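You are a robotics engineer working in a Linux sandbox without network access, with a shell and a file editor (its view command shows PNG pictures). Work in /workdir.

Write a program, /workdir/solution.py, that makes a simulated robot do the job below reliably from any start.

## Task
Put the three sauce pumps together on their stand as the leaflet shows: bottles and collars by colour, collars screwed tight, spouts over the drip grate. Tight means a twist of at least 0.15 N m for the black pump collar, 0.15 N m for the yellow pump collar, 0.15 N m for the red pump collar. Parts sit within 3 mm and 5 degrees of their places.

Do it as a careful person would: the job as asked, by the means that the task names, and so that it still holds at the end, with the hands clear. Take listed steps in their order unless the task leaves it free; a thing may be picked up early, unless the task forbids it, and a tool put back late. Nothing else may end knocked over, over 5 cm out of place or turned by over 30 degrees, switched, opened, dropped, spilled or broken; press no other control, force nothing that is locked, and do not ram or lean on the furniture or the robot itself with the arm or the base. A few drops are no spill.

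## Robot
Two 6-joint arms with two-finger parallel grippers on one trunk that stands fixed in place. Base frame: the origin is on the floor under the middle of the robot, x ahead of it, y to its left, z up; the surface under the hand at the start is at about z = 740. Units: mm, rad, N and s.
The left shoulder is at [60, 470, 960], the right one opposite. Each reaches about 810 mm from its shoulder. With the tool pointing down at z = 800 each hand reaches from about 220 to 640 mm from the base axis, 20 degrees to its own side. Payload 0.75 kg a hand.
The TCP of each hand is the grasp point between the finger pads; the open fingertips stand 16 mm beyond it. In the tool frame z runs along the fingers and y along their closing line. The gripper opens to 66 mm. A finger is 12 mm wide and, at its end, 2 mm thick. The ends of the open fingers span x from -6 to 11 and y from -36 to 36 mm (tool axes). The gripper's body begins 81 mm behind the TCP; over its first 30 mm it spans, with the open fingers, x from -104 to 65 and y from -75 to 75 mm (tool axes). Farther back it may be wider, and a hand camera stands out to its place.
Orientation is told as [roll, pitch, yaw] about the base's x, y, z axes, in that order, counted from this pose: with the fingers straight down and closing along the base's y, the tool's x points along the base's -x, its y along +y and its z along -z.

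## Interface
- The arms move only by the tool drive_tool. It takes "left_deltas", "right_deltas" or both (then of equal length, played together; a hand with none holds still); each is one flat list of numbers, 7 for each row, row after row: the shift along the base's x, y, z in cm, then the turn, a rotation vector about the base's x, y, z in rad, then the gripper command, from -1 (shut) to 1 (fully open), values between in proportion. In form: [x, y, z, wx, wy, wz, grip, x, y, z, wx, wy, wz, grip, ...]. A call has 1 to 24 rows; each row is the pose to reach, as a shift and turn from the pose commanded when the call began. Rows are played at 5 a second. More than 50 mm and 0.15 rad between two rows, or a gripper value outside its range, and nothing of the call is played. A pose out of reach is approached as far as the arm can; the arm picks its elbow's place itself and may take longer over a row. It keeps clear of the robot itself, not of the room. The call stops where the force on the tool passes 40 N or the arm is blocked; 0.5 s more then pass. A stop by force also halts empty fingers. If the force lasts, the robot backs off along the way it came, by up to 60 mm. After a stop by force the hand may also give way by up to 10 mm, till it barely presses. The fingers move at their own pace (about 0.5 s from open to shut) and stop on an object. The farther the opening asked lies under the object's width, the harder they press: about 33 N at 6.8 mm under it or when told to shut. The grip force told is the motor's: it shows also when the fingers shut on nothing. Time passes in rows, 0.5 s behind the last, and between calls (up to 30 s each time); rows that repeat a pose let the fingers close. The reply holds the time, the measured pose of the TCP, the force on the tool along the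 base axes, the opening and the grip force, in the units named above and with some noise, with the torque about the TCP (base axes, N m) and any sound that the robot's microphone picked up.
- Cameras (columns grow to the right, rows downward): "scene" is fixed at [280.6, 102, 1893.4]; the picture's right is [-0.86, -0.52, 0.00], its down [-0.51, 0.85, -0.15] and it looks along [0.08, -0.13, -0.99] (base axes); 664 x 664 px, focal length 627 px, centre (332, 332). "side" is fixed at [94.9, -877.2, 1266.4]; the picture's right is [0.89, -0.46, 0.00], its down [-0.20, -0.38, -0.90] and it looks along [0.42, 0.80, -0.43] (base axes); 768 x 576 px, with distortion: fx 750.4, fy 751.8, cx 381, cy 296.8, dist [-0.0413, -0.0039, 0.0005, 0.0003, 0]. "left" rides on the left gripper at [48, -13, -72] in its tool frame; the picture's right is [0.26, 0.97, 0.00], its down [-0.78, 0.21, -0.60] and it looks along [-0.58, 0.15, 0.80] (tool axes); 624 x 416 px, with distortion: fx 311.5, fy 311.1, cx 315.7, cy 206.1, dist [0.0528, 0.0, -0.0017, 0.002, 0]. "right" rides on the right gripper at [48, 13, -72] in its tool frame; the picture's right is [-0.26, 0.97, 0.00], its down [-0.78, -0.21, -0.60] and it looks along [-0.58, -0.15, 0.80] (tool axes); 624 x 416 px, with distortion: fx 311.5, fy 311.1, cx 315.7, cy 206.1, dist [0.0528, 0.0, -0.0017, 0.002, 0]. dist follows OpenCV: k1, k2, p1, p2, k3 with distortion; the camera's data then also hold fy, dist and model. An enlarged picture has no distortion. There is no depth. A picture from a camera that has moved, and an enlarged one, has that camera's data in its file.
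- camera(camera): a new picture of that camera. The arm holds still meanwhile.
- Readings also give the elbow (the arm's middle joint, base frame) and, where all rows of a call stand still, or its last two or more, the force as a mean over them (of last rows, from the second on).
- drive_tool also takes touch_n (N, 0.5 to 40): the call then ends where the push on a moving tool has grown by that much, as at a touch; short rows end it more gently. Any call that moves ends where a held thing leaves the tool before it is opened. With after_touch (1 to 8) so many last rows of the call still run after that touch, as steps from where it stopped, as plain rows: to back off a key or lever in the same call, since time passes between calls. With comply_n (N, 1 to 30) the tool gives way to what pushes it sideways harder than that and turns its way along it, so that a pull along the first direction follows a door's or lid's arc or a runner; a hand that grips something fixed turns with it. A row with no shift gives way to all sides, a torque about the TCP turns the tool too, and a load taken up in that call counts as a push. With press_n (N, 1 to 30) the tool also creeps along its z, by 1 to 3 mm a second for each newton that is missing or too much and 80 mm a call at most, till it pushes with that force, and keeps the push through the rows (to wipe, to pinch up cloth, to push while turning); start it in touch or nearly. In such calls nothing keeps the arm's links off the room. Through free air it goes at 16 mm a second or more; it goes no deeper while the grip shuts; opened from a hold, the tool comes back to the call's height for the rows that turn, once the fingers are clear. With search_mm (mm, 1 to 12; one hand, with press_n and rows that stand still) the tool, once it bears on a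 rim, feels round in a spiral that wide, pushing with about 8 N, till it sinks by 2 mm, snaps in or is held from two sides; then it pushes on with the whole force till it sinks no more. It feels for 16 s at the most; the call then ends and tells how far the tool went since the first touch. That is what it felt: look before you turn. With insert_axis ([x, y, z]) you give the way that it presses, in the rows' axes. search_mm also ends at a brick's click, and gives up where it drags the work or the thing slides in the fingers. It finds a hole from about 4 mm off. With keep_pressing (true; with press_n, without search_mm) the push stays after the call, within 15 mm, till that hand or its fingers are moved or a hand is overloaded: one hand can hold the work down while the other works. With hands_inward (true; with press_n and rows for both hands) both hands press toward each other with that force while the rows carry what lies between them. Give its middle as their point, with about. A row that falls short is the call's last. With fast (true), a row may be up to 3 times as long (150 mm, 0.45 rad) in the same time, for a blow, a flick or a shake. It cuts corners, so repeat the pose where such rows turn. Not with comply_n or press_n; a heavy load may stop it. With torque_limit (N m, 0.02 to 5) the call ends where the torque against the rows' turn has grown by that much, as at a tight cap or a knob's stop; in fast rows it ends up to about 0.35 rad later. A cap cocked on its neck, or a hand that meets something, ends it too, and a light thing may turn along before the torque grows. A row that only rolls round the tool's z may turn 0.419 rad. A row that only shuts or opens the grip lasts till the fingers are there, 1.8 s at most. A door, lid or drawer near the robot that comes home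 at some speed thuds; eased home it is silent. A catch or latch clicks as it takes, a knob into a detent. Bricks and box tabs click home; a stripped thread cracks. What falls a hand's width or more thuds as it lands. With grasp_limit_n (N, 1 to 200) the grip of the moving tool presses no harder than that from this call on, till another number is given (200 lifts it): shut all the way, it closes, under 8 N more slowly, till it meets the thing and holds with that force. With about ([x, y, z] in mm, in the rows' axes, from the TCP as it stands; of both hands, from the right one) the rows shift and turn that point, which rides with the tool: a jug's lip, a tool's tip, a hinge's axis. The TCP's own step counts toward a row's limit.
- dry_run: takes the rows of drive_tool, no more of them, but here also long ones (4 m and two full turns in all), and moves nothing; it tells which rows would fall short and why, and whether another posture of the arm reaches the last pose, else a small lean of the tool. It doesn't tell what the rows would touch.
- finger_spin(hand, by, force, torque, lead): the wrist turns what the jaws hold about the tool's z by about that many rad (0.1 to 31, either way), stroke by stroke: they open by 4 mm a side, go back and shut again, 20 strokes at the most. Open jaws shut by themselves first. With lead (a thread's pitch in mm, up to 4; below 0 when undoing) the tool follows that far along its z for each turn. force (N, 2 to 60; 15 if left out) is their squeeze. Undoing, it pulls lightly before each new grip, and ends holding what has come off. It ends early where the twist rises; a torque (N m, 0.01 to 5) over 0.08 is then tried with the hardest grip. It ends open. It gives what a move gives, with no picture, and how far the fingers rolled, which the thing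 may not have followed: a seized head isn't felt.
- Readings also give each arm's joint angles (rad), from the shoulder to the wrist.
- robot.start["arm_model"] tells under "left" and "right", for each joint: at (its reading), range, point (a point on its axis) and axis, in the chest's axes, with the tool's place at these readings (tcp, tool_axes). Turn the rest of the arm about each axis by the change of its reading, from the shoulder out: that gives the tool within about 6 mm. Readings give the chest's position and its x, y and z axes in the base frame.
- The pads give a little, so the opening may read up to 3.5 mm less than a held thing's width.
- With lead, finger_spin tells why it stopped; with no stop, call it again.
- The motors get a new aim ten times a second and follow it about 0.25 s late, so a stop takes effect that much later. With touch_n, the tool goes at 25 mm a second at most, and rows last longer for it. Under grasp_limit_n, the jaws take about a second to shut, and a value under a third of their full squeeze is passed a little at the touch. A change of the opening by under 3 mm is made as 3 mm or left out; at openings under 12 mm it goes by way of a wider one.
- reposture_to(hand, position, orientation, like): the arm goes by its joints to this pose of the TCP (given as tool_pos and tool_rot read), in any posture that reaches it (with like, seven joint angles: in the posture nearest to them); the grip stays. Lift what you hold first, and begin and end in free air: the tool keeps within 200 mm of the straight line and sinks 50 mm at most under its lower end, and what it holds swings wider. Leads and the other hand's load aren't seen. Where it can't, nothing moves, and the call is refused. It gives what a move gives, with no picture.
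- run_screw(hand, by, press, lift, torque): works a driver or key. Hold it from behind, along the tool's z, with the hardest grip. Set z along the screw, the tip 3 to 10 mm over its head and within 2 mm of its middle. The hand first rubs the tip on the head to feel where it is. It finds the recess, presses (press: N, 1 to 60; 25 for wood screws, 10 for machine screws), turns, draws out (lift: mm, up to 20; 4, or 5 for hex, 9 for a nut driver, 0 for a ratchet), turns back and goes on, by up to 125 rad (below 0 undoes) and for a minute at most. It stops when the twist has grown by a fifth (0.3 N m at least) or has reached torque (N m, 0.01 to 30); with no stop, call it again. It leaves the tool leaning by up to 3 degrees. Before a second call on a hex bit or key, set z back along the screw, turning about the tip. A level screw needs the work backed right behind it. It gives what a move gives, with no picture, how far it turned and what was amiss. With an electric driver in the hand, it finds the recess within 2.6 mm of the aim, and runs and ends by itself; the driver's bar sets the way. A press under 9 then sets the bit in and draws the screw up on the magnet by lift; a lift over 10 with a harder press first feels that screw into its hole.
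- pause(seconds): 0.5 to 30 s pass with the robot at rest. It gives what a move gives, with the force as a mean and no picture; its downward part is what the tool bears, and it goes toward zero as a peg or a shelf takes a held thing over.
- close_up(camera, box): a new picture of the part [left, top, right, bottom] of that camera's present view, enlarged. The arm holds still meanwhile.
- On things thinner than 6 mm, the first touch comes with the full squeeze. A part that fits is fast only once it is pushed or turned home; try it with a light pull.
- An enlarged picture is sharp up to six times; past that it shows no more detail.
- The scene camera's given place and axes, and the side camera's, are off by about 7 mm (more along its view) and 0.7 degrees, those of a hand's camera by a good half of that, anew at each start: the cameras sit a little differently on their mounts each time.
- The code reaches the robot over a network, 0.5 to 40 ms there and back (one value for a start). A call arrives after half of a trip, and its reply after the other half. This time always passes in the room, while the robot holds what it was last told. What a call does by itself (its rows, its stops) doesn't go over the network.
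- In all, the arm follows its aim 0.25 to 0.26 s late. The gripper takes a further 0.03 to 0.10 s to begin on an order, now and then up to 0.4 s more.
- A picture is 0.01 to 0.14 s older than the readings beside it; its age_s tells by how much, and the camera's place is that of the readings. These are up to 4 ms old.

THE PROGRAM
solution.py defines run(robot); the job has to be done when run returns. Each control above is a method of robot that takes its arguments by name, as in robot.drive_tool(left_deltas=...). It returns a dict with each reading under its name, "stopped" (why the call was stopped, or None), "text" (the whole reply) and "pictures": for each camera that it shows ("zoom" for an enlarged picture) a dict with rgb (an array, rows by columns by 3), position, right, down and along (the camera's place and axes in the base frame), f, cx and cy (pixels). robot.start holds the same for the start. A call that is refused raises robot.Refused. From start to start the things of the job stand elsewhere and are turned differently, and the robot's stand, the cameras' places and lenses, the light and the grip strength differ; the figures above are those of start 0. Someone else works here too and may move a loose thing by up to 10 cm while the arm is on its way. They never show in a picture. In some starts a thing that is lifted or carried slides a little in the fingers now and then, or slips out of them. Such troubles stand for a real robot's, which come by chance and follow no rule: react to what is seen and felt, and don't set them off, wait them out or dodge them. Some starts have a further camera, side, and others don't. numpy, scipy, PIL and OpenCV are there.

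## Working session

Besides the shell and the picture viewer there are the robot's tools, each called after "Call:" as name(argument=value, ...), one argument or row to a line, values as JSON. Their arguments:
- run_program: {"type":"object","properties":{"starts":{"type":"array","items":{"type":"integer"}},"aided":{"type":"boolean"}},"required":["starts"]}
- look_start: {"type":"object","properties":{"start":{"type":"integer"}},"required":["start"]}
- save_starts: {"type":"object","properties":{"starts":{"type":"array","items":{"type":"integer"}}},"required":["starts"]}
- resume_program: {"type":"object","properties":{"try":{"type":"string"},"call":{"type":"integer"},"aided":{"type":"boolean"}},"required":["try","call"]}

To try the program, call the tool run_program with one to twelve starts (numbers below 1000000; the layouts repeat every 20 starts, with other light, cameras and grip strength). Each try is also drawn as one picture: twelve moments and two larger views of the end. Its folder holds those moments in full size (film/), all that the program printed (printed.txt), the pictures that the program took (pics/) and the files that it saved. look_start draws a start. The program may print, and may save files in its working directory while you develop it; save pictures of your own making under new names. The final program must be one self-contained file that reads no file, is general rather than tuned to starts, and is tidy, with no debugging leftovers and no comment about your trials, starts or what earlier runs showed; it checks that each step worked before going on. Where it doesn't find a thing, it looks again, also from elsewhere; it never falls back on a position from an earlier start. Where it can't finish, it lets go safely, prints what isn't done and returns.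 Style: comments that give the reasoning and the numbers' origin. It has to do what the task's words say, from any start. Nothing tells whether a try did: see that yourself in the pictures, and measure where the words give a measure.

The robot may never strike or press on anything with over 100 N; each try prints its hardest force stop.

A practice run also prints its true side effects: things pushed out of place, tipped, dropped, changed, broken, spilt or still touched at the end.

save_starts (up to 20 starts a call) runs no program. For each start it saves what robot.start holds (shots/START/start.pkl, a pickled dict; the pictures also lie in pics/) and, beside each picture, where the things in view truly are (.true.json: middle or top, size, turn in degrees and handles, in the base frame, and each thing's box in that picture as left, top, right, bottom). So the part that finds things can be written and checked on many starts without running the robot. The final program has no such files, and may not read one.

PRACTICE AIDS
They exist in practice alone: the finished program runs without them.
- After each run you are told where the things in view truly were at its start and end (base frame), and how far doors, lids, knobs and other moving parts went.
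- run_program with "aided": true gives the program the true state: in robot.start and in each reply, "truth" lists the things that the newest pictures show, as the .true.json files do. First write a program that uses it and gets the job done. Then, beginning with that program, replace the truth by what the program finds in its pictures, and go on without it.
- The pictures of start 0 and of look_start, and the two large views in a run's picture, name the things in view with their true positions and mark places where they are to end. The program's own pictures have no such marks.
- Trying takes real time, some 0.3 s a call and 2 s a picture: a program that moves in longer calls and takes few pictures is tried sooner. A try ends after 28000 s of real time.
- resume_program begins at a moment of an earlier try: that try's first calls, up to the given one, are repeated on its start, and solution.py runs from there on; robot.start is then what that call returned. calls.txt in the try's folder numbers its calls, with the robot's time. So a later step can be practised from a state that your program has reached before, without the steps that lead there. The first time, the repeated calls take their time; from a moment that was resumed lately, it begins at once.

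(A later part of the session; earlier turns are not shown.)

```bash
cd /workdir; cat src/a_geometry.py src/b_shapes.py
```

```text
import functools
import itertools

import cv2
import numpy as np
from scipy.optimize import least_squares
from scipy.spatial import ConvexHull
from scipy.spatial.transform import Rotation

cv2.setNumThreads(1)

# ---------------------------------------------------------------------------
# Poses are 4 x 4 matrices in the base frame; lengths in mm, angles in rad.
# ---------------------------------------------------------------------------

X, Y, Z = np.eye(3)
DOWN = np.diag([-1.0, 1.0, -1.0])  # the tool's axes at orientation [0, 0, 0]
TABLE = 740.0                      # height of the table top, from the robot's description
rad = np.radians
norm = np.linalg.norm


class Trouble(Exception):
    """A step did not work; the message says what was seen or felt."""


def unit(v):
    v = np.asarray(v, float)
    return v / np.maximum(norm(v, axis=-1, keepdims=True), 1e-12)


def rotation(vector):
    return cv2.Rodrigues(np.asarray(vector, float))[0]


def rotvec(R):
    return Rotation.from_matrix(R).as_rotvec()


def rx(a):
    c, s = np.cos(a), np.sin(a)
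    return np.array([[1, 0, 0], [0, c, -s], [0, s, c]])


def ry(a):
    c, s = np.cos(a), np.sin(a)
    return np.array([[c, 0, s], [0, 1, 0], [-s, 0, c]])


def rz(a):
    c, s = np.cos(a), np.sin(a)
    return np.array([[c, -s, 0], [s, c, 0], [0, 0, 1]])


def pose(p=(0, 0, 0), R=np.eye(3)):
    T = np.eye(4)
    T[:3, :3], T[:3, 3] = R, p
    return T


def inverse(T):
    return pose(-T[:3, :3].T @ T[:3, 3], T[:3, :3].T)


def apply(T, points):
    return np.asarray(points) @ T[:3, :3].T + T[:3, 3]


def shifted(T, by):
    return pose(T[:3, 3] + by, T[:3, :3])


def nudged(T, step):
    """T shifted by step[:3] and turned about its own origin by step[3:] (base axes)."""
    return pose(T[:3, 3] + step[:3], rotation(step[3:]) @ T[:3, :3])


def gap(A, B):
    """The step that takes pose A to pose B."""
    return np.r_[B[:3, 3] - A[:3, 3], rotvec(B[:3, :3] @ A[:3, :3].T)]


def frame(z, x):
    """Axes with this z, and with x as near to the given one as can be."""
    z = unit(z)
    y = unit(np.cross(z, x))
    return np.column_stack([np.cross(y, z), y, z])


def angle(a, b):
    return np.arccos(np.clip(unit(a) @ unit(b), -1, 1))


def heading(v):
    return np.arctan2(v[1], v[0])


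def wrap(a, period=2 * np.pi):
    return (a + period / 2) % period - period / 2


# ---------------------------------------------------------------------------
# Kinematics. The lengths and ranges are those of robot.start["arm_model"].
# Joint vectors leave out the fixed third reading, and the left arm's mirrored
# joints are negated, so that one set of formulas serves both arms.
# ---------------------------------------------------------------------------

SIDE = {"left": 1, "right": -1}
MIRROR = {"left": np.array([-1, 1, 1, -1, 1, -1]), "right": np.ones(6)}
SHOULDER = {hand: np.array([60.0, 470.0 * s, 960.0]) for hand, s in SIDE.items()}
UPPER_ARM = np.array([59.55, 0.0, 300.0])
FOREARM, HAND = 300.0, 199.8
LOWEST = np.array([-3.054, -1.815, 0.035, -3.054, -1.833, -3.054])
HIGHEST = np.array([3.054, 1.222, 3.107, 3.054, 2.199, 3.054])
WRIST_TO_TOOL = ry(np.pi / 2)


def links(base, q):
    """The poses of the forearm (at the elbow, x along it) and of the tool, for a shoulder at base."""
    R = rz(q[0]) @ ry(q[1])
    forearm = pose(base + R @ UPPER_ARM, R @ ry(q[2] - np.pi / 2))
    R = forearm[:3, :3] @ rx(q[3]) @ ry(q[4]) @ rx(q[5])
    return forearm, pose(apply(forearm, X * FOREARM) + R[:, 0] * HAND, R @ WRIST_TO_TOOL)


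def forward(base, q):
    return links(base, q)[1]


def postures(base, T):
    """For each tool pose the two joint vectors (elbow up, wrist bent either way); NaN out of reach."""
    wrist = T[..., :3, 3] - T[..., :3, 2] * HAND - base
    out, span, upper = norm(wrist[..., :2], axis=-1), norm(wrist, axis=-1), norm(UPPER_ARM)
    span = np.where((span > 60) & (span < upper + FOREARM - 1), span, np.nan)
    rise = np.arctan2(wrist[..., 2], out) + np.arccos((upper**2 + span**2 - FOREARM**2) / (2 * upper * span))
    pitch = np.arctan2(upper * np.sin(rise) - wrist[..., 2], out - upper * np.cos(rise))
    waist, shoulder = np.arctan2(wrist[..., 1], wrist[..., 0]), np.arctan2(UPPER_ARM[2], UPPER_ARM[0]) - rise
    along = np.stack([np.cos(waist) * np.cos(pitch), np.sin(waist) * np.cos(pitch), -np.sin(pitch)], -1)
    across = np.stack([-np.sin(waist), np.cos(waist), 0 * waist], -1)
    M = np.stack([along, across, np.cross(along, across)], -2) @ T[..., :3, :3] @ WRIST_TO_TOOL.T
    bend = np.arccos(np.clip(M[..., 0, 0], -1, 1))
    return np.stack([np.stack([waist, shoulder, pitch - shoulder + np.pi / 2, np.arctan2(s * M[..., 1, 0], -s * M[..., 2, 0]),
                               s * bend, np.arctan2(s * M[..., 0, 1], s * M[..., 0, 2])], -1) for s in (1, -1)], -2)


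def posture_near(base, T, like):
    options = like + wrap(postures(base, T) - like)
    return options[np.abs(options - like).sum(1).argmin()]


def jacobian(q):
    T = forward(0, q)
    return np.column_stack([gap(T, forward(0, q + 1e-5 * d)) / 1e-5 for d in np.eye(6)])


def workable(q, spare=0.08):
    """Inside the ranges, and clear of the stretched elbow and of the straight wrist,
    where small moves of the tool need large ones of the joints."""
    return (np.all((q > LOWEST + spare) & (q < HIGHEST - spare), -1)
            & (q[..., 2] > 0.36 + spare) & (np.abs(q[..., 4]) > 0.17 + spare))


def strain(q):
    """A cost that grows toward those bounds, and with a twisted or upturned wrist."""
    twists = np.abs(q[..., [3, 5]])
    cost = (3 * np.maximum(0.85 - q[..., 2], 0) + 3 * np.maximum(0.6 - np.abs(q[..., 4]), 0) + 0.3 * (q[..., 4] < 0)
            + 2 * np.maximum(twists - 2.5, 0).sum(-1) + twists @ [0.1, 0.03])
    return np.where(workable(q, 0.12), cost, np.inf)


# ---------------------------------------------------------------------------
# Shapes: unions of convex solids, with the rims of holes drawn on as marks.
# One description serves for fitting to pictures and for keeping clear.
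# ---------------------------------------------------------------------------

def ring(z, radius, half=(0, 0), at=(0, 0)):
    """A circle at the height z; with half sizes, a rectangle with corners of that radius."""
    turn = np.linspace(0, np.pi / 2, 5 if any(half) else 9)
    quarter = np.column_stack([np.cos(turn), np.sin(turn)]) * radius + np.maximum(np.subtract(half, radius), 0)
    flat = np.vstack([quarter, quarter[::-1] * [-1, 1], -quarter, quarter[::-1] * [1, -1]]) + at
    return np.column_stack([flat, np.full(len(flat), float(z))])


def lathe(*profile):
    """The points of a round solid, from pairs of height and radius."""
    return np.vstack([ring(z, radius) for z, radius in profile])


def slab(low, high, half, corner, at=(0, 0)):
    return np.vstack([ring(z, corner, half, at) for z in (low, high)])


def block(xs, ys, zs):
    return np.array(list(itertools.product(xs, ys, zs)), float)


def rod(a, b, radius):
    along = np.subtract(b, a)
    return apply(pose(a, frame(along, X)), lathe((0, radius), (norm(along), radius)))


class Shape:
    def __init__(self, solids, marks=(), coil=None):
        """coil is the centre line and the radius of a wire, drawn in place of the solids."""
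        self.hulls = [ConvexHull(points) for points in solids]
        self.corners = np.vstack([hull.points[hull.vertices] for hull in self.hulls])
        self.middle, self.half = (self.corners.min(0) + self.corners.max(0)) / 2, np.ptp(self.corners, axis=0) / 2
        self.radius = norm(self.corners - self.middle, axis=1).max()
        planes = [np.unique(np.round(hull.equations, 5), axis=0) for hull in self.hulls]
        self.planes, self.firsts = np.vstack(planes), np.cumsum([0] + [len(p) for p in planes[:-1]])
        # An edge is its two ends and the normals of its two faces. Marks get opposite normals,
        # which makes them count from every side.
        edges = [[a, b, Z, -Z] for loop in marks for a, b in zip(loop, np.roll(loop, -1, 0))]
        self.wire = coil[1] if coil else 0.0
        if coil:
            edges += [[a, b, Z, -Z] for a, b in zip(coil[0], coil[0][1:])]
        for hull in [] if coil else self.hulls:
            normals = hull.equations[:, :3]
            for (i, k), j in np.ndenumerate(hull.neighbors):
                if i < j and normals[i] @ normals[j] < 0.9999:
                    edges.append([*hull.points[np.delete(hull.simplices[i], k)], normals[i], normals[j]])
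        self.edges = np.array(edges)
        self.sharp = (self.edges[:, 2] * self.edges[:, 3]).sum(1) < np.cos(rad(50))

    def skin(self):
        """Points on the surface, 2.5 mm apart (farther on large things)."""
        step = max(2.5, self.radius / 28)
        triangles = np.vstack([hull.points[hull.simplices] for hull in self.hulls])
        area = norm(np.cross(triangles[:, 1] - triangles[:, 0], triangles[:, 2] - triangles[:, 0]), axis=1) / 2
        chance = np.random.default_rng(0)
        count = int(6 * area.sum() / step**2)
        points = np.einsum("nk,nkd->nd", chance.dirichlet([1, 1, 1], count),
                           triangles[chance.choice(len(area), count, p=area / area.sum())])
        rims = self.edges[self.sharp]
        points = np.vstack([self.corners, *np.linspace(rims[:, 0], rims[:, 1], 60), points])
        return points[np.unique(np.floor(points / step), axis=0, return_index=True)[1]]

    def core(self):
        """A few points well inside."""
        chance = np.random.default_rng(0)
        points = self.middle + self.half * chance.uniform(-1, 1, (4000, 3))
        depth = self.distance(points)
        return points[depth < 0.3 * depth.min()][:24]

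    def distance(self, points):
        """How far these points lie outside (negative: inside); too small off the corners."""
        heights = points @ self.planes[:, :3].T + self.planes[:, 3]
        return np.maximum.reduceat(heights, self.firsts, axis=-1).min(-1)

    def hides(self, eye, points, grown=-0.3):
        """Whether the solids, grown by so much, stand between the eye and each point."""
        rate = (points - eye) @ self.planes[:, :3].T
        at = (grown - self.planes[:, :3] @ eye - self.planes[:, 3]) / np.where(rate == 0, 1e-9, rate)
        enter = np.maximum.reduceat(np.where(rate < 0, at, 0), self.firsts, axis=1)
        leave = np.minimum.reduceat(np.where(rate < 0, 1, at), self.firsts, axis=1)
        return (enter < np.minimum(leave, 1)).any(1)

    def showing(self, eye):
        """The running length, as seen from there, of the edges that face the eye or bound the shape."""
        a, b, first, second = self.edges.transpose(1, 0, 2)
        sight = unit(eye - a)
        facing = (first * sight).sum(1) > 0, (second * sight).sum(1) > 0
        return np.cumsum(norm(np.cross(b - a, sight), axis=1) * ((facing[0] != facing[1]) | (self.sharp & facing[0])))

    def outline(self, eye, count):
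        """Points and directions of the edges that show from there, evenly spread as seen."""
        a, b, ends = self.edges[:, 0], self.edges[:, 1], self.showing(eye)
        at = (np.arange(count) + 0.5) * ends[-1] / count
        which = np.searchsorted(ends, at)
        starts = np.r_[0, ends][which]
        along = (b - a)[which]
        points = a[which] + along * ((at - starts) / (ends[which] - starts))[:, None]
        if self.wire:
            return points + self.wire * unit(np.cross(along, eye - points)) * (-1) ** np.arange(count)[:, None], unit(along)
        seen = ~self.hides(eye, points)
        return points[seen], unit(along[seen])


def clearance(moving, obstacles, enough=10.0, floor=TABLE):
    """The least gap between two lists of shapes with poses, or to the table; at most enough."""
    least = enough
    for shape, T in moving:
        least = min(least, (shape.corners @ T[2, :3]).min() + T[2, 3] - floor)
        back = inverse(T)
        for other, place in obstacles:
            into = back @ place
            pairs = (shape, other, into), (other, shape, inverse(into))
            if all(np.all(np.abs(apply(M, b.middle) - a.middle) < a.half + np.abs(M[:3, :3]) @ b.half + least) for a, b, M in pairs):
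                for a, b, M in pairs:
                    points = apply(M, b.skin)
                    points = points[np.all(np.abs(points - a.middle) < a.half + max(least, 0), axis=1)]
                    least = min(least, a.distance(points).min(initial=least))
    return least


# The hand in its tool frame, as measured in pictures of it: a finger, which tapers to its tip,
# and the slide's housing with the camera, the block opposite that, and the wrist.
TIP = np.array([2.0, 0.0, 16.0])
FINGERS = [Shape([np.vstack([block((-5, 9), (0, 2.5 * s), [16]), block((-24, 31), (7 * s, 31 * s), [-62])])]) for s in (1, -1)]
PALM = Shape([block((-35, 37), (-76, 76), (-112, -62)), block((36, 68), (-28, 28), (-110, -74)),
              block((-112, -35), (-33, 33), (-140, -82)), block((-45, 45), (-40, 40), (-235, -112))])
ARM_TUBE = Shape([block((-30, FOREARM + 30), (-38, 38), (-35, 35))])


def fingers(T, opening):
    return [(finger, shifted(T, T[:3, 1] * s * opening / 2)) for finger, s in zip(FINGERS, (1, -1))]


def gripper(T, opening):
    return [*fingers(T, opening), (PALM, T)]
```

```bash
cd /workdir; cat src/b_things.py src/d_arm.py
```

```text
# ---------------------------------------------------------------------------
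# The things of the job, with the sizes measured in enlarged pictures of them.
# Each has its origin under its middle, and z up as it stands when fitted.
# ---------------------------------------------------------------------------

ROUND = [rz(a) @ Y for a in np.arange(36) * np.pi / 18]  # closing lines across something round


class Kind:
    """symmetry is how often the shape repeats in a turn about z (0: it is round).
    A rest is a direction of the thing that may point up as it lies about; odd rests are rarer.
    A grip is a point, the closing lines through it, the width there, how far the fingertips
    go beyond the point, and a cost.
    seat is the height of the fitted thing over the table, mouth how far above that it meets
    the opening that it goes into, and entry how deep it must be in before it is let go."""

    def __init__(self, name, shape, symmetry, rests, odd_rests=(), grips=(), seat=0.0, mouth=0.0, entry=0.0):
        self.name, self.shape, self.symmetry, self.rests, self.odd_rests = name, shape, symmetry, rests, odd_rests
        self.grips, self.seat, self.mouth, self.entry = grips, seat, mouth, entry

    def grasps(self):
        """The tool's poses in the thing's frame, pointed in steps of 10 degrees about each closing
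        line, and for each of them the width and the cost."""
        poses, numbers = [], []
        for point, lines, width, depth, cost in self.grips:
            for y in lines:
                first = frame(y, Z if abs(y[2]) < 0.9 else Y)[:, [1, 2, 0]]
                for a in np.arange(36) * np.pi / 18:
                    R = first @ ry(a)
                    poses.append(pose(point + R @ (Z * depth - TIP), R))
                    numbers.append((width, cost))
        return np.array(poses), *np.transpose(numbers)

    def turns(self, free=False):
        """The turns about z that leave it as it is; if free, any."""
        count = 24 if free or not self.symmetry else self.symmetry
        return np.array([pose(R=rz(2 * np.pi * k / count)) for k in range(count)])


def leaning(*degrees):
    return [ry(rad(d)) @ Z for d in degrees]


POCKETS = {"black": (-85, 28.5), "yellow": (0, 28.5), "red": (85, 28.5)}  # as on the leaflet and the labels
PLATE, BLOCK_TOP, GUTTER_Y, NECK_TOP = 4.0, 34.0, -43.5, 106.0

STAND = Kind("stand", Shape(
    [block((-130, 130), (-67, 67), (0, PLATE)), slab(PLATE, BLOCK_TOP, (128, 37), 5, (0, 28.5))],
    [ring(BLOCK_TOP, 5, (28, 28), at) for at in POCKETS.values()] + [ring(8, 0.1, (113, 19), (0, GUTTER_Y))]), 1, [Z],
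    grips=[((x, 28.5, 24), [X, -X], 29, 4, 0) for x in (-42.5, 42.5)])

GUTTER = Kind("gutter", Shape([np.vstack([ring(0, 2, (109.2, 16.2)), slab(1.8, 17, (111, 18), 3)])],
                              [ring(17, 1.5, (109, 16))]), 2, [Z], [Y],
              [((0, 0, 12), [Y, -Y], 36, 4, 0), ((0, 0, 8.5), [Z, -Z], 17, 2, 1)], seat=PLATE, mouth=4, entry=3)

GRATE = Kind("grate", Shape([slab(0, 3, (107, 14), 3), slab(3, 21, (12, 4), 1.2)],
                            [ring(3, 6, at=(28 * k, 0)) for k in (-3, -2, -1, 1, 2, 3)]), 2, [Z], [(0, 0.87, -0.5)],
             [((0, 0, 13), [Y, -Y], 8, 5, 0)], seat=PLATE + 12, mouth=5, entry=3)

BOTTLE = Kind("bottle", Shape(
    [np.vstack([ring(0, 6.5, (25, 25)), slab(2.5, 81.5, (27.5, 27.5), 8), ring(84.5, 8, (22, 22))]),
     lathe((82, 14.5), (102, 14.5))], [ring(102, 10.75)]), 4, [Z, X],
    [rz(a) @ up for up in leaning(10) for a in np.arange(8) * np.pi / 4] + leaning(84, 96),
    [((0, 0, 68), [X, Y, -X, -Y], 55, 6, 0), ((0, 0, 94), ROUND, 29, 5, 0.6)], seat=PLATE, mouth=30, entry=28)

BARREL = Kind("barrel", Shape([lathe((0, 4), (50, 4)), lathe((50, 4), (56, 10), (90, 10)), lathe((90, 13.5), (93, 13.5))],
                              [ring(93, 6.65)]), 0, leaning(86, 0, 55, 120), leaning(25, 40, 70, 103, 135, 150, 180),
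              [((0, 0, 76), ROUND, 20, 4.5, 0), ((0, 0, 71), ROUND, 20, 4.5, 0.2), ((0, 0, 91.5), ROUND, 27, 7, 0.5)],
              seat=NECK_TOP - 90, mouth=90, entry=55)

_turns = np.linspace(0, 7 * 2 * np.pi, 170)
SPRING = Kind("spring", Shape([lathe((0, 6), (22, 6))], coil=(
    np.column_stack([5.4 * np.cos(_turns), 5.4 * np.sin(_turns), np.linspace(0.6, 21.4, len(_turns))]), 0.6)), 0, [Z, X],
    leaning(45), [((0, 0, 16.5), ROUND, 12, 3, 0)], seat=NECK_TOP + 3 - 35, mouth=35, entry=5)

COLLAR = Kind("collar", Shape([lathe((0, 18.6), (17, 18.6)), lathe((17, 9.7), (24, 9.7))],
                              [ring(24, 6.5), ring(0, 15)]), 0, [Z], [X, -Z, *leaning(15)],
              [((0, 0, 10), ROUND, 37.2, 5, 0)], seat=NECK_TOP + 3 - 15, mouth=15, entry=3)

HEAD = Kind("head", Shape(  # the spout points along -y, as it does on the stand
    [lathe((0, 4.8), (1.2, 6), (45.3, 6)), lathe((45.3, 11.8), (46.5, 13), (58.8, 13), (60, 11.8)),
     rod((0, -10, 52.3), (0, -62, 52.3), 3.4), rod((0, -62, 52.3), (0, -69.4, 43.4), 3.4)]), 1,
    [(1, 0.15, 0.15), (-1, 0.15, 0.15), Z],
    [d for d in itertools.product((-1, 0, 1), repeat=3) if any(d)],
    [((0, 0, 53), [X, -X], 26, 5, 0)] + [((0, 0, z), ROUND, 12, 3.5, 0.3 + (34 - z) / 30) for z in (22, 26, 30, 34)],
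    seat=NECK_TOP - 10, mouth=22, entry=6)

BOARD = Kind("board", Shape([slab(0, 8, (160, 135), 14.5)]), 2, [Z])

_rails = ((90, 15, 38, 4.3), (20, 15, 30, 6.4), (-109, 12.5, 12, 6.4))  # x, half width, top, holes' radius
RACK = Kind("rack", Shape(
    [slab(0, 8, (160, 135), 14.5)] + [block((x - w, x + w), (-119, 119), (8, top)) for x, w, top, _ in _rails],
    [ring(top, r, at=(x, y)) for x, _, top, r in _rails for y in (-85, 0, 85)]), 1, [Z])

# An A3 sheet that leans back at 60 degrees on a prop; the origin is the middle of its foot.
LEAFLET = Kind("leaflet", Shape([np.vstack([block((0, 220), (-220, 220), [0]), block([149], (-220, 220), [257])])]), 1, [Z])


# ---------------------------------------------------------------------------
# Moving an arm
# ---------------------------------------------------------------------------

OPEN = 66.0


class Arm:
    """One arm. Poses given to it and told by it are true ones: the calibration supplies the
    offsets between the motors' readings and the links, and the place of the hand's camera.
    What error is left is put down to the shoulder's place, and corrected at each close look."""

    def __init__(self, robot, hand):
        self.robot, self.hand = robot, hand
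        self.base, self.offsets = SHOULDER[hand], np.zeros(6)
        self.read(robot.start)
        self.lag = np.zeros(6)  # command minus reading, joint by joint
        self.opening = OPEN     # the opening asked for
        self.load = None        # the thing in the fingers,
        self.grasp = None       # and the tool's pose in its frame
        self.lens = Picture.of(robot.start["pictures"][hand], told_pose(robot.start["pictures"][hand]))
        self.told_mount = inverse(forward(self.base, self.motors)) @ self.lens.T
        self.mount = self.told_mount

    def read(self, reply):
        """The tool's place is told more finely than the joints, so the two are merged."""
        hand = self.hand
        q = np.array(reply[hand + "_joint angles"], float)[[0, 1, 3, 4, 5, 6]] * MIRROR[hand]
        told = pose(reply[hand + "_tool_pos"], Rotation.from_euler("xyz", reply[hand + "_tool_rot"]).as_matrix() @ DOWN)
        self.motors = self.motors_for(told, q)
        self.width = reply[hand + "_width"]
        self.reply = reply

    def motors_for(self, told, q):
        weight = np.r_[[10.0] * 3, [1000.0] * 3]  # one over the steps of 0.1 mm and 1 mrad
        A = np.vstack([jacobian(q) * weight[:, None], 300 * np.eye(6)])
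        b = np.r_[gap(forward(SHOULDER[self.hand], q), told) * weight, np.zeros(6)]
        return q + np.linalg.lstsq(A, b, rcond=None)[0]

    @property
    def q(self):
        return self.motors + self.offsets

    @property
    def tool(self):
        return forward(self.base, self.q)

    @property
    def carried(self):
        return self.tool @ inverse(self.grasp)

    def body(self, q=None, opening=None):
        """The shapes and poses of the forearm, the gripper and its load."""
        forearm, tool = links(self.base, self.q if q is None else q)
        load = [(self.load.shape, tool @ inverse(self.grasp))] if self.load else []
        return [(ARM_TUBE, forearm), *gripper(tool, self.width if opening is None else opening), *load]

    def play(self, q):
        """By how much the command leads a joint that moves backward and forward. Measured with
        single-joint steps: lifting against gravity, the shoulder and the elbow trail by an
        amount that grows with the reach; sinking, and in the other joints, it is a few mrad."""
        reach = norm(apply(forward(0, q), Z * -100)[:2])
        back = np.array([3, 0.092 * reach, max(7, 0.055 * reach - 14), 5, 4, 4]) / -1000
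        ahead = np.array([3, -1, 1, 5, 4, 4]) / 1000
        return back, ahead

    def commands(self, path):
        """The motor commands that take the links through these joint vectors. A row that taking
        up the play would make too long (50 mm, 0.15 rad) is split."""
        lag, before, out = self.lag, self.q, [self.motors + self.lag]
        for q in path:
            back, ahead = self.play(q)
            # A step of under 1.5 mrad does not call for all of the play to be taken up.
            share = np.clip(np.abs(q - before) / 0.0015, 0, 1) ** 2
            lag = lag + share * (np.where(q > before, ahead, back) - lag)
            command, before = q - self.offsets + lag, q
            step = gap(forward(0, out[-1]), forward(0, command))
            out += list(np.linspace(out[-1], command, 2 + int(max(norm(step[:3]) / 47, norm(step[3:]) / 0.14)))[1:])
        return out[1:]

    def rows(self, commands):
        start = forward(0, self.motors + self.lag)
        steps = [gap(start, forward(0, q)) for q in commands]
        return [float(v) for step in steps for v in (*step[:3] / 10, *step[3:], np.clip(2 * self.opening / OPEN - 1, -1, 1))]

    def played(self, reply, last_command=None):
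        """Book a call. Where it ended early or led the arm itself, the command rests where the arm does."""
        self.read(reply)
        back, ahead = self.play(self.q)
        if last_command is None or reply["stopped"] or "out of reach" in reply["text"]:
            self.lag = np.zeros(6)
        else:
            self.lag = np.clip(last_command - self.motors, 1.5 * back - 0.02, ahead + 0.03)

    def drive(self, commands, opening=None, **options):
        """Play motor commands in calls of up to 24 rows."""
        self.opening = self.opening if opening is None else opening
        for first in range(0, len(commands), 24):
            part = commands[first:first + 24]
            reply = self.robot.drive_tool(**{self.hand + "_deltas": self.rows(part)}, **options)
            self.played(reply, part[-1])
            if reply["stopped"]:
                raise Trouble(reply["stopped"])

    def spaced(self, corners, pace=1.0):
        """Joint vectors along these corners, spaced for rows: at most 38 mm and 0.11 rad, which
        leaves room under the limits for the play to be taken up, and with shorter steps at both
        ends so that the soft arm does not swing."""
        dense = [self.q]
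        for q in corners:
            dense += list(np.linspace(dense[-1], q, 2 + int(np.abs(q - dense[-1]).max() / 0.1))[1:])
        tools = [forward(0, q) for q in dense]
        length = [0.0]
        for i in range(1, len(dense)):
            step = gap(tools[i - 1], tools[i])
            length.append(length[-1] + 1e-9 + max(norm(step[:3]) / 38, norm(step[3:]) / 0.11,
                                                  np.abs(dense[i] - dense[i - 1]).max() / 0.22) / pace)
        total = length[-1]
        if total < 0.4:
            return [dense[-1]]
        middle = np.linspace(0, total, 1 + int(np.ceil(total)))
        at = np.r_[middle[1] * 0.35, middle[1:-1], total - middle[1] * 0.35, total]
        return list(np.column_stack([np.interp(at, length, column) for column in np.transpose(dense)]))

    def follow(self, corners, pace=1.0, opening=None, **options):
        self.drive(self.commands(self.spaced(corners, pace)), opening, **options)

    def line(self, T, start=None):
        """Joint vectors along the straight way to T; None where the arm cannot follow it."""
        q = self.q if start is None else start
        origin = forward(self.base, q)
        step = gap(origin, T)
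        count = 1 + int(max(norm(step[:3]) / 15, norm(step[3:]) / 0.1))
        path = []
        for i in range(1, count + 1):
            before, q = q, posture_near(self.base, nudged(origin, step * i / count), q)
            if not workable(q, -0.03) or np.abs(q - before).max() > 0.6:
                return None
            path.append(q)
        return path

    def straight(self, T, pace=1.0, opening=None, **options):
        path = self.line(T)
        if path is None:
            raise Trouble(f"the {self.hand} arm cannot go straight to {np.round(T[:3, 3])}")
        self.follow(path, pace, opening, **options)

    def nudge(self, step, opening=None, rows=1, **options):
        """Move the command by a small step, leaving the play as it is taken up."""
        command = self.motors + self.lag
        path = [posture_near(0, nudged(forward(0, command), np.multiply(step, k / rows)), command) for k in range(1, rows + 1)]
        if np.isnan(path).any():
            raise Trouble(f"the {self.hand} arm is at the end of its reach")
        self.drive(path, opening, **options)

    def close_in(self, T, within=0.8, tries=5, point=np.zeros(3)):
        """Come down on T until this point of the tool is within so many mm of its place (twice that
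        in height). Each step covers only part of what is left, so that the joints keep moving one
        way: a joint that turns back loses the correction in its play."""
        for attempt in range(tries + 1):
            miss, off = gap(self.tool, T), apply(T, point) - apply(self.tool, point)
            if norm(off / [1, 1, 2]) < within and norm(miss[3:]) < 0.02:
                return True
            if attempt == tries:
                return False
            turn = np.clip(0.6 * miss[3:], -0.07, 0.07)
            shift = off * [0.9, 0.9, 0.7 if off[2] < -4 else 0.9] - np.cross(turn, self.tool[:3, :3] @ point)
            if off[2] > 2:
                self.straight(shifted(T, Z * 7), pace=0.3)
            else:
                self.nudge(np.r_[np.clip(shift, -25, 25), turn], rows=1 + int(norm(shift) / 8))

    def reposture(self, q):
        """Go by the joints, which may take the wrist through its straight position."""
        motors = q - self.offsets
        T = forward(SHOULDER[self.hand], motors)
        try:
            reply = self.robot.reposture_to(
                hand=self.hand, position=T[:3, 3].tolist(), like=np.insert(motors * MIRROR[self.hand], 2, 0).tolist(),
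                orientation=Rotation.from_matrix(T[:3, :3] @ DOWN).as_euler("xyz").tolist())
        except self.robot.Refused as refusal:
            raise Trouble(str(refusal)) from None
        self.played(reply, motors)
        if reply["stopped"]:
            raise Trouble(reply["stopped"])

    def grip(self, opening, **options):
        self.drive([self.motors + self.lag], opening, **options)

    def picture(self, centre=None, half=None):
        """The hand camera's whole view, or an enlargement that shows half (mm) about a point."""
        self.lens.T = self.tool @ self.mount
        shot = self.robot.close_up(camera=self.hand, box=self.lens.box(centre, half))["pictures"]["zoom"]
        # The arm creeps a little between calls; the picture's own pose tells where it was.
        motors = self.motors_for(told_pose(shot) @ inverse(self.told_mount), self.motors)
        self.lag, self.motors = self.lag + self.motors - motors, motors
        picture = Picture.of(shot, self.tool @ self.mount, fingers(self.tool, self.width))
        picture.motors, picture.hand = motors, self.hand
        return picture


def follow_together(moves):
    """Both arms go through their joint vectors at once; moves maps each arm to its corners."""
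    plans = {arm: arm.commands(arm.spaced(corners)) for arm, corners in moves.items()}
    count = max(map(len, plans.values())) + 1
    plans = {arm: plan + plan[-1:] * (count - len(plan)) for arm, plan in plans.items()}
    for first in range(0, count, 24):
        parts = {arm: plan[first:first + 24] for arm, plan in plans.items()}
        reply = next(iter(moves)).robot.drive_tool(**{arm.hand + "_deltas": arm.rows(part) for arm, part in parts.items()})
        for arm, part in parts.items():
            arm.played(reply, part[-1])
        if reply["stopped"]:
            raise Trouble(reply["stopped"])


def parked(hand):
    """Folded and turned outward, where the arm hides nothing on the table from the scene camera."""
    return np.array([1.3 * SIDE[hand], -0.4, 1.95, 0.0, 1.59, 0.0])
```

```bash
cd /workdir; cat src/c_vision.py
```

```text
# ---------------------------------------------------------------------------
# Pictures, and fitting shapes to their edges
# ---------------------------------------------------------------------------

BINS = 8  # edges are told apart by their direction, in steps of 22.5 degrees

# By brightness, green over red and blue over green, each 1 for the table. The bounds lie
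# between the values that the things show in light and in shade.
TINTS = {"yellow": lambda r, gr, bg: (bg < 0.38) & (gr > 0.62),
         "red": lambda r, gr, bg: gr < 0.47,
         "black": lambda r, gr, bg: (r < 0.42) & (gr > 0.83) & (bg > 0.75),
         "wood": lambda r, gr, bg: (gr > 0.6) & (gr < 0.87) & (bg > 0.45) & (bg < 0.83),
         "grey": lambda r, gr, bg: (r > 0.3) & (gr > 0.87) & (bg > 0.82),
         "any": lambda r, gr, bg: r > 0}


class Picture:
    """A picture without distortion, and the pose of its camera (x right, y down, z along)."""

    def __init__(self, rgb, focal, centre, T, blockers=()):
        self.rgb, self.focal, self.centre, self.T = rgb, focal, np.asarray(centre, float), T
        self.size = np.array(rgb.shape[1::-1])
        self.blockers = list(blockers)  # shapes and poses of the grippers when it was taken
        self.known = []                 # shapes and poses whose own edges are accounted for,
        self.covered = []               # and those that account for all edges within them
        self.white = None               # the table's colour as this camera shows it

    @classmethod
    def of(cls, shot, T, blockers=()):
        # The robot counts from the corner of the first pixel, the arrays from its middle.
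        return cls(np.ascontiguousarray(shot["rgb"], np.uint8), shot["f"], [shot["cx"] - 0.5, shot["cy"] - 0.5], T, blockers)

    @property
    def eye(self):
        return self.T[:3, 3]

    def pixels(self, points):
        p = (np.asarray(points) - self.eye) @ self.T[:3, :3]
        return p[..., :2] / np.maximum(p[..., 2:], 1e-3) * self.focal + self.centre

    def rays(self, pixels):
        d = (np.asarray(pixels, float) - self.centre) / self.focal
        return np.concatenate([d, np.ones_like(d[..., :1])], -1) @ self.T[:3, :3].T

    def on_plane(self, pixels, point, normal=Z):
        d = self.rays(pixels)
        return self.eye + d * ((point - self.eye) @ normal / (d @ normal))[..., None]

    def scale(self, point):
        """Pixels per mm at that point."""
        return self.focal / max((point - self.eye) @ self.T[:3, 2], 1.0)

    def inside(self, pixels, border=0):
        return np.all((pixels >= border) & (pixels <= self.size - 1 - border), -1)

    def box(self, point=None, half=None):
        """The box for an enlargement about a point. Past six times it would show nothing more."""
        if point is None:
            return [0, 0, *self.size.tolist()]
        reach = np.clip(half * self.scale(point) / self.size[1], 1 / 12, 1 / 2) * self.size
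        middle = np.clip(self.pixels(point) + 0.5, reach, self.size - reach)
        return np.r_[middle - reach, middle + reach].tolist()

    def around(self, point, half):
        """The part that shows half (mm) to all sides of a point."""
        corners = self.pixels(point + half * unit(block((-1, 0, 1), (-1, 0, 1), (-1, 0, 1))) @ self.T[:3, :3].T)
        low = np.clip(corners.min(0), 0, self.size - 16).astype(int)
        high = np.clip(corners.max(0), low + 16, self.size).astype(int)
        part = Picture(self.rgb[low[1]:high[1], low[0]:high[0]], self.focal, self.centre - low, self.T, self.blockers)
        part.known, part.covered, part.white = self.known, self.covered, self.white
        return part

    def tinted(self, tint, pixels):
        """Whether these pixels have that tint, judged by their ratios to the table's colour."""
        at = np.clip(pixels + 0.5, 0, self.size - 1).astype(int)
        r, g, b = np.moveaxis((self.soft[at[..., 1], at[..., 0]] + 4) / self.white, -1, 0)
        return TINTS[tint](r, g / r, b / g)

    def soft(self):
        return cv2.GaussianBlur(self.rgb.astype(np.float32), (0, 0), 1.0)

    def edges(self):
        """Strength (in units of the grain) and direction of the steepest change of colour.
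        The logarithm makes edges in shadow count as much as those in the light, and taking
        off the surroundings' mean leaves out soft shadows and the wood's figure."""
        level = np.log(self.soft + 25)
        gx, gy = cv2.Sobel(level, -1, 1, 0, scale=1 / 8), cv2.Sobel(level, -1, 0, 1, scale=1 / 8)
        xx, yy, xy = (cv2.transform(a * b, np.full((1, 3), 1 / 3)) for a, b in ((gx, gx), (gy, gy), (gx, gy)))
        strength = np.sqrt((xx + yy) / 2 + np.hypot((xx - yy) / 2, xy))
        grain = 1.4 * np.percentile(strength[::3, ::3], 25) + 0.001
        strength = np.maximum(strength - 0.7 * cv2.GaussianBlur(strength, (0, 0), 2.5), 0) / grain
        return strength, np.arctan2(2 * xy, xx - yy) / 2

    def nearest(self):
        """For each direction, how many quarter pixels it is to the next such edge."""
        strength, turn = self.edges
        parts = [np.int16(np.minimum(strength, 200) * 100 * f(turn)) for f in (np.cos, np.sin)]
        thin = cv2.Canny(*parts, 130, 260, L2gradient=True) > 0
        for shape, T in self.known:
            middle = apply(T, shape.middle)
            if self.inside(self.pixels(middle), -shape.radius * self.scale(middle)):
                points, normals = self.outline(shape, T, count=int(25 * shape.radius))
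                wide = 1.3 * self.scale(middle)
                u, v = np.clip(self.pixels(points)[:, None, None] + 0.5 + normals[:, None, None] * np.arange(-wide, wide, 0.7)[:, None]
                               + normals[:, None, None, ::-1] * [1, -1] * np.linspace(-wide, wide, 5)[:, None, None],
                               0, self.size - 1).astype(int).T
                along = np.abs(np.cos(turn[v, u]) * normals[:, 0] + np.sin(turn[v, u]) * normals[:, 1]) > 0.9
                thin[v[along], u[along]] = False
        cover = np.zeros(thin.shape, np.uint8)
        for shape, T in self.covered:
            for hull in shape.hulls:
                rim = cv2.convexHull(np.int32(self.pixels(apply(T, hull.points)) + 0.5))
                cv2.polylines(cv2.fillConvexPoly(cover, rim, 1), [rim], True, 1, int(2 * self.scale(T[:3, 3])) + 1)
        thin &= cover == 0
        lower = np.floor(turn * (BINS / np.pi)).astype(np.int8) % BINS
        return np.array([cv2.convertScaleAbs(cv2.distanceTransform(
            np.uint8(~(thin & ((lower == k) | (lower == (k - 1) % BINS)))), cv2.DIST_L2, 3), alpha=4) for k in range(BINS)])

    def outline(self, shape, T, others=(), count=240):
        """The shape's visible edge points (base frame) and the edges' normals in the picture."""
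        points, along = shape.outline(apply(inverse(T), self.eye), count)
        points, along = apply(T, points), along @ T[:3, :3].T
        seen = self.inside(self.pixels(points), 3)
        seen[seen] = ~hidden(points[seen], self.eye, [*self.blockers, *others])
        points, along = points[seen], along[seen]
        return points, unit(self.pixels(points + 0.1 * along) - self.pixels(points))[:, ::-1] * [1, -1]

    def move(self, M):
        """Correct the pose of the camera, and so of the fingers beside it."""
        self.T, self.blockers = M @ self.T, [(shape, M @ T) for shape, T in self.blockers]

    def agreement(self, shape, T, others=()):
        """The share of the visible outline that lies on edges, beyond what would by chance."""
        points, normals = self.outline(shape, T, others, 300)
        if len(points) < 25:
            return 0.0
        scale = self.scale(apply(T, shape.middle))
        aside = np.array([0, -3.5, -2, 2, 3.5])[:, None, None] * max(scale, 2)
        at = np.clip(self.pixels(points) + aside * normals + 0.5, 0, self.size - 1).astype(int)
        near = self.nearest[direction_bins(normals), at[..., 1], at[..., 0]] / 4
        on = np.exp(-0.5 * (near / np.hypot(1.1, 0.3 * scale)) ** 2).mean(1)
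        return on[0] - 0.6 * on[1:].mean()

    def evidence(self, shape, T, others=()):
        """The agreement, weighted so that of two poses the one that explains more edges wins."""
        length = len(self.outline(shape, T, others, 300)[0]) / 300 * shape.showing(apply(inverse(T), self.eye))[-1]
        return self.agreement(shape, T, others) * min(length / shape.radius / 9, 1.5) ** 0.4

    def offsets(self, pixels, normals, reach):
        """How far along each normal the most telling edge within reach lies, and how clear it is."""
        steps = np.arange(-np.ceil(reach) - 2, np.ceil(reach) + 3)
        at = (pixels[:, None] + normals[:, None] * steps[:, None]).astype(np.float32)
        sideways = (normals[:, None, ::-1] * [1.5, -1.5]).astype(np.float32)
        colours = sum(cv2.remap(self.soft, at + k * sideways, None, cv2.INTER_LINEAR, borderMode=cv2.BORDER_REPLICATE)
                      for k in (-1, 0, 1))
        change = norm(colours[:, 2:] - colours[:, :-2], axis=-1)
        strength, turn = (cv2.remap(layer, at[:, 2:-2], None, cv2.INTER_NEAREST) for layer in self.edges)
        agree = np.abs(np.cos(turn) * normals[:, :1] + np.sin(turn) * normals[:, 1:]) > 0.88
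        tops = (change[:, 1:-1] >= change[:, 2:]) & (change[:, 1:-1] > change[:, :-2]) & agree & (strength > 0.7)
        clear = tops * strength / (strength + 1.5)
        exact = steps[2:-2] + peak(change[:, :-2], change[:, 1:-1], change[:, 2:])
        best = np.arange(len(pixels)), (clear * np.exp(-2 * np.minimum((exact / reach) ** 2, 20))).argmax(1)
        return np.where(clear[best] > 0, exact[best], 0), clear[best]


def hidden(points, eye, others):
    """Which points these shapes hide from the eye, with a margin for their own uncertainty."""
    sight, behind = unit(points - eye), np.zeros(len(points), bool)
    for shape, T in others:
        near = ~behind & (norm(np.cross(sight, apply(T, shape.middle) - eye), axis=1) < shape.radius)
        if near.any():
            back = inverse(T)
            behind[near] = shape.hides(apply(back, eye), apply(back, points[near] - 2 * sight[near]), 0.5)
    return behind


def peak(before, at, after):
    """Where a parabola through three neighbouring values has its top."""
    return 0.5 * (before - after) / np.minimum(before - 2 * at + after, -1e-9)


def told_pose(shot):
    """The camera's pose as the robot tells it."""
    u, _, vt = np.linalg.svd(np.column_stack([shot["right"], shot["down"], shot["along"]]))
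    return pose(shot["position"], u @ vt)


def freedom(shift, turn, axes=np.eye(3)):
    """The spread of a pose: so many mm along, and so many rad about, each of these axes."""
    spread = np.zeros((6, 6))
    spread[:3, :3], spread[3:, 3:] = axes * shift, axes * turn
    return spread


def stepped(shape, T, step):
    """T shifted, and turned about the shape's middle."""
    middle, R = apply(T, shape.middle), rotation(step[3:])
    return pose(middle + step[:3] + R @ (T[:3, 3] - middle), R @ T[:3, :3])


def direction_bins(normals):
    return np.round(np.arctan2(normals[:, 1], normals[:, 0]) * (BINS / np.pi)).astype(int) % BINS


def search(shape, T, pictures, spread, others=()):
    """A swarm of poses about T closes in on the one whose outline lies best on the edges,
    while the distance at which an edge still counts shrinks."""
    chance = np.random.default_rng(1)
    middle = apply(T, shape.middle)
    width = max(norm(spread[:3], axis=1).max(), 0.6 * shape.radius * norm(spread[3:], axis=1).max())
    swarm, lead = chance.normal(size=(700, 6)), np.zeros(6)
    swarm[0] = 0
    for generation, slack in enumerate(np.geomspace(max(width / 3, 0.8), 0.5, 9)):
        if generation % 3 == 0:
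            best = stepped(shape, T, spread @ lead)
            views = [(picture, *picture.outline(shape, best, others, 110)) for picture in pictures]
            unturn = T @ inverse(best)
        steps = swarm @ spread.T
        turns = Rotation.from_rotvec(steps[:, 3:]).as_matrix()
        total, counted = 0, 1e-9
        for picture, points, normals in views:
            moved = (apply(unturn, points) - middle) @ turns.transpose(0, 2, 1) + (middle + steps[:, None, :3])
            at = np.clip(picture.pixels(moved) + 0.5, 0, picture.size - 1).astype(int)
            worth = np.exp(-0.5 * (np.arange(256) / 4 / min(np.hypot(slack * picture.scale(middle), 0.8), 25)) ** 2)
            total = total + worth[picture.nearest[direction_bins(normals), at[..., 1], at[..., 0]]].sum(1)
            counted += len(points)
        leaders = swarm[np.argsort(0.004 * (swarm**2).sum(1) - total / counted)[:30]]
        lead = leaders[0]
        a, b, c = leaders[np.int_(30 * chance.random((3, 260)) ** 1.5)]
        swarm = np.vstack([leaders, a + 0.6 * (b - c) * chance.random((260, 1))
                           + chance.normal(size=(260, 6)) * chance.random((260, 1)) * 2 * slack / width])
    return stepped(shape, T, spread @ lead)


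def polish(shape, T, pictures, spread, others=(), reaches=(1.5, 1.0, 0.7, 0.5, 0.4), doubt=0.0):
    """Least squares on the edges' exact places. Each picture may be off sideways by about doubt
    (mm), and is moved to agree."""
    origin, x = T, np.zeros(6 + 2 * len(pictures))
    for reach in reaches:
        middle = apply(T, shape.middle)
        normal, right = np.eye(len(x)), -x
        for k, picture in enumerate(pictures):
            points, normals = picture.outline(shape, T, others, 400)
            if len(points) < 12:
                continue
            scale = picture.scale(middle)
            pixels, window = picture.pixels(points), np.hypot(reach * scale, 1.5)
            offsets, clear = picture.offsets(pixels, normals, window)
            slope = np.column_stack([((picture.pixels(points + 0.01 * d) - pixels) * normals).sum(1) for d in np.eye(3)]) * 100
            J = np.zeros((len(points), len(x)))
            J[:, :6] = np.hstack([slope, np.cross(points - middle, slope)]) @ spread
            J[:, 6 + 2 * k:8 + 2 * k] = -doubt * slope @ picture.T[:3, :2]
            close = 1 / (1 + (2 * offsets / window) ** 2) ** 2
            # Neighbouring points err together: a picture counts as 30 independent ones,
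            # each good to a third of a pixel and a tenth of a millimetre.
            weight = clear * close * (30 / 400) / (0.33**2 + (0.1 * scale) ** 2)
            normal, right = normal + J.T @ (J * weight[:, None]), right + J.T @ (weight * offsets)
        step = np.linalg.solve(normal, right)
        x = x + step
        T = stepped(shape, origin, spread @ x[:6])
        for picture, off in zip(pictures, step[6:].reshape(-1, 2)):
            picture.move(pose(picture.T[:3, :2] @ off * doubt))
    return T


def fit(shape, T, pictures, spread, others=(), doubt=0.0):
    """The pose near T in which the shape best fits the pictures."""
    reach = shape.radius + 2 * norm(spread[:3], axis=1).max() + 8
    pictures = [picture.around(apply(T, shape.middle), reach) for picture in pictures]
    return polish(shape, search(shape, T, pictures, spread, others), pictures, spread, others, doubt=doubt)


def from_above(pictures, low, high, scale):
    """What pictures from one eye show of a rectangle of the table, as one picture looking
    straight down, in which a flat thing has the same size everywhere."""
    eye, size = pictures[0].eye, np.int_(np.subtract(high, low)[::-1] * scale)
    view = Picture(np.zeros((size[1], size[0], 3), np.uint8), scale * (eye[2] - TABLE), scale * (high - eye[:2])[::-1],
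                   pose(eye, frame(-Z, -Y)), pictures[0].blockers)
    for picture in pictures:
        corners = np.float32([[0, 0], [1, 0], [1, 1], [0, 1]]) * picture.size * 0.2 + picture.size * 0.4
        H = cv2.getPerspectiveTransform(np.float32(corners), np.float32(view.pixels(eye + picture.rays(corners))))
        shrink = picture.scale(np.r_[np.add(low, high) / 2, TABLE]) / scale
        source = cv2.GaussianBlur(picture.rgb, (0, 0), 0.4 * shrink) if shrink > 1.5 else picture.rgb
        covered = cv2.warpPerspective(np.ones(source.shape[:2], np.uint8), H, size, flags=cv2.INTER_NEAREST) > 0
        view.rgb[covered] = cv2.warpPerspective(source, H, size, flags=cv2.INTER_CUBIC, borderMode=cv2.BORDER_REPLICATE)[covered]
    colours = view.rgb[::5, ::5].reshape(-1, 3)
    view.white = np.median(colours[colours[:, 2] >= np.percentile(colours[colours[:, 0] > 0, 2], 65)], 0) + 4.0
    return view


def resting(kind, up, at, step):
    """The kind's poses on the table with its middle at a place, turned in steps of this angle."""
    R = frame(up, Y if abs(unit(up)[1]) < 0.9 else X).T
    middle = np.r_[at, TABLE - ((kind.shape.corners - kind.shape.middle) @ R[2]).min()]
    period = 2 * np.pi / (kind.symmetry or 1e9) if abs(R[2, 2]) > 0.999 else 2 * np.pi
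    return [pose(middle - rz(yaw) @ R @ kind.shape.middle, rz(yaw) @ R)
            for yaw in np.linspace(0, period, 1 + int(period / step), endpoint=False)]


def spot(view, kind, tint, rests, at, half, count):
    """For each rest, the likeliest poses of a kind within half (mm) of a place in a view from
    above, with their scores: its outline is slid over the edges in steps of 2 mm."""
    centre = np.r_[at, TABLE]
    scale = view.scale(centre)
    cells, spare = int(half / 2), int(kind.shape.radius * 0.65) + 6
    grid = np.arange(-cells - spare, cells + spare + 1) * 2.0
    part = view.around(centre, grid[-1])
    u, v = np.clip(np.int_(part.pixels(centre)[:, None] + grid * scale + 0.5), 0, part.size[:, None] - 1)
    worth = np.uint8(250 * np.exp(-0.5 * (np.arange(256) / 4 / scale / 1.6) ** 2))
    # In a tangle of edges anything fits, so part of what fits by chance is taken off.
    maps = [np.int16(m) - 0.6 * cv2.GaussianBlur(m, (0, 0), 3.5) for m in worth[part.nearest[:, v[:, None], u]]]
    off_colour = ~part.tinted(tint, np.stack(np.meshgrid(u, v), -1))
    if off_colour.mean() > 0.999:
        return []
    windows = np.lib.stride_tricks.sliding_window_view(np.int16([*maps, off_colour]), (2 * cells + 1,) * 2, (1, 2))
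    origin, found = view.pixels(centre), []

    def cells_of(pixels):
        return np.clip(np.round((pixels - origin) / scale / 2).astype(int) + spare, 0, 2 * spare).T[::-1]

    for rest in rests:
        poses = resting(kind, rest, at, 4.5 / kind.shape.radius)
        best, which = np.full(windows.shape[-2:], -1.0), np.zeros(windows.shape[-2:], int)
        for k, T in enumerate(poses):
            points, along = kind.shape.outline(apply(inverse(T), view.eye), 64 if kind.shape.radius < 100 else 110)
            pixels, ahead = view.pixels(apply(T, [points, points + 0.1 * along]))
            bins = direction_bins((ahead - pixels)[:, ::-1] * [1, -1])
            score = windows[(bins, *cells_of(pixels))].sum(0, dtype=np.int16) / (250 * len(points))
            if tint != "any":
                score -= 0.5 * windows[(BINS, *cells_of(view.pixels(apply(T, kind.shape.core))))].mean(0)
            which[score > best], best = k, np.maximum(best, score)
        rows, columns = np.nonzero(best == cv2.dilate(best, np.ones((7, 7))))
        for k in np.argsort(-best[rows, columns])[:count]:
            T = poses[which[rows[k], columns[k]]]
            middle = apply(T, kind.shape.middle)
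            moved = view.on_plane(view.pixels(middle) + 2 * scale * (np.array([columns[k], rows[k]]) - cells), middle)
            found.append((best[rows[k], columns[k]], shifted(T, moved - middle)))
    return found
```

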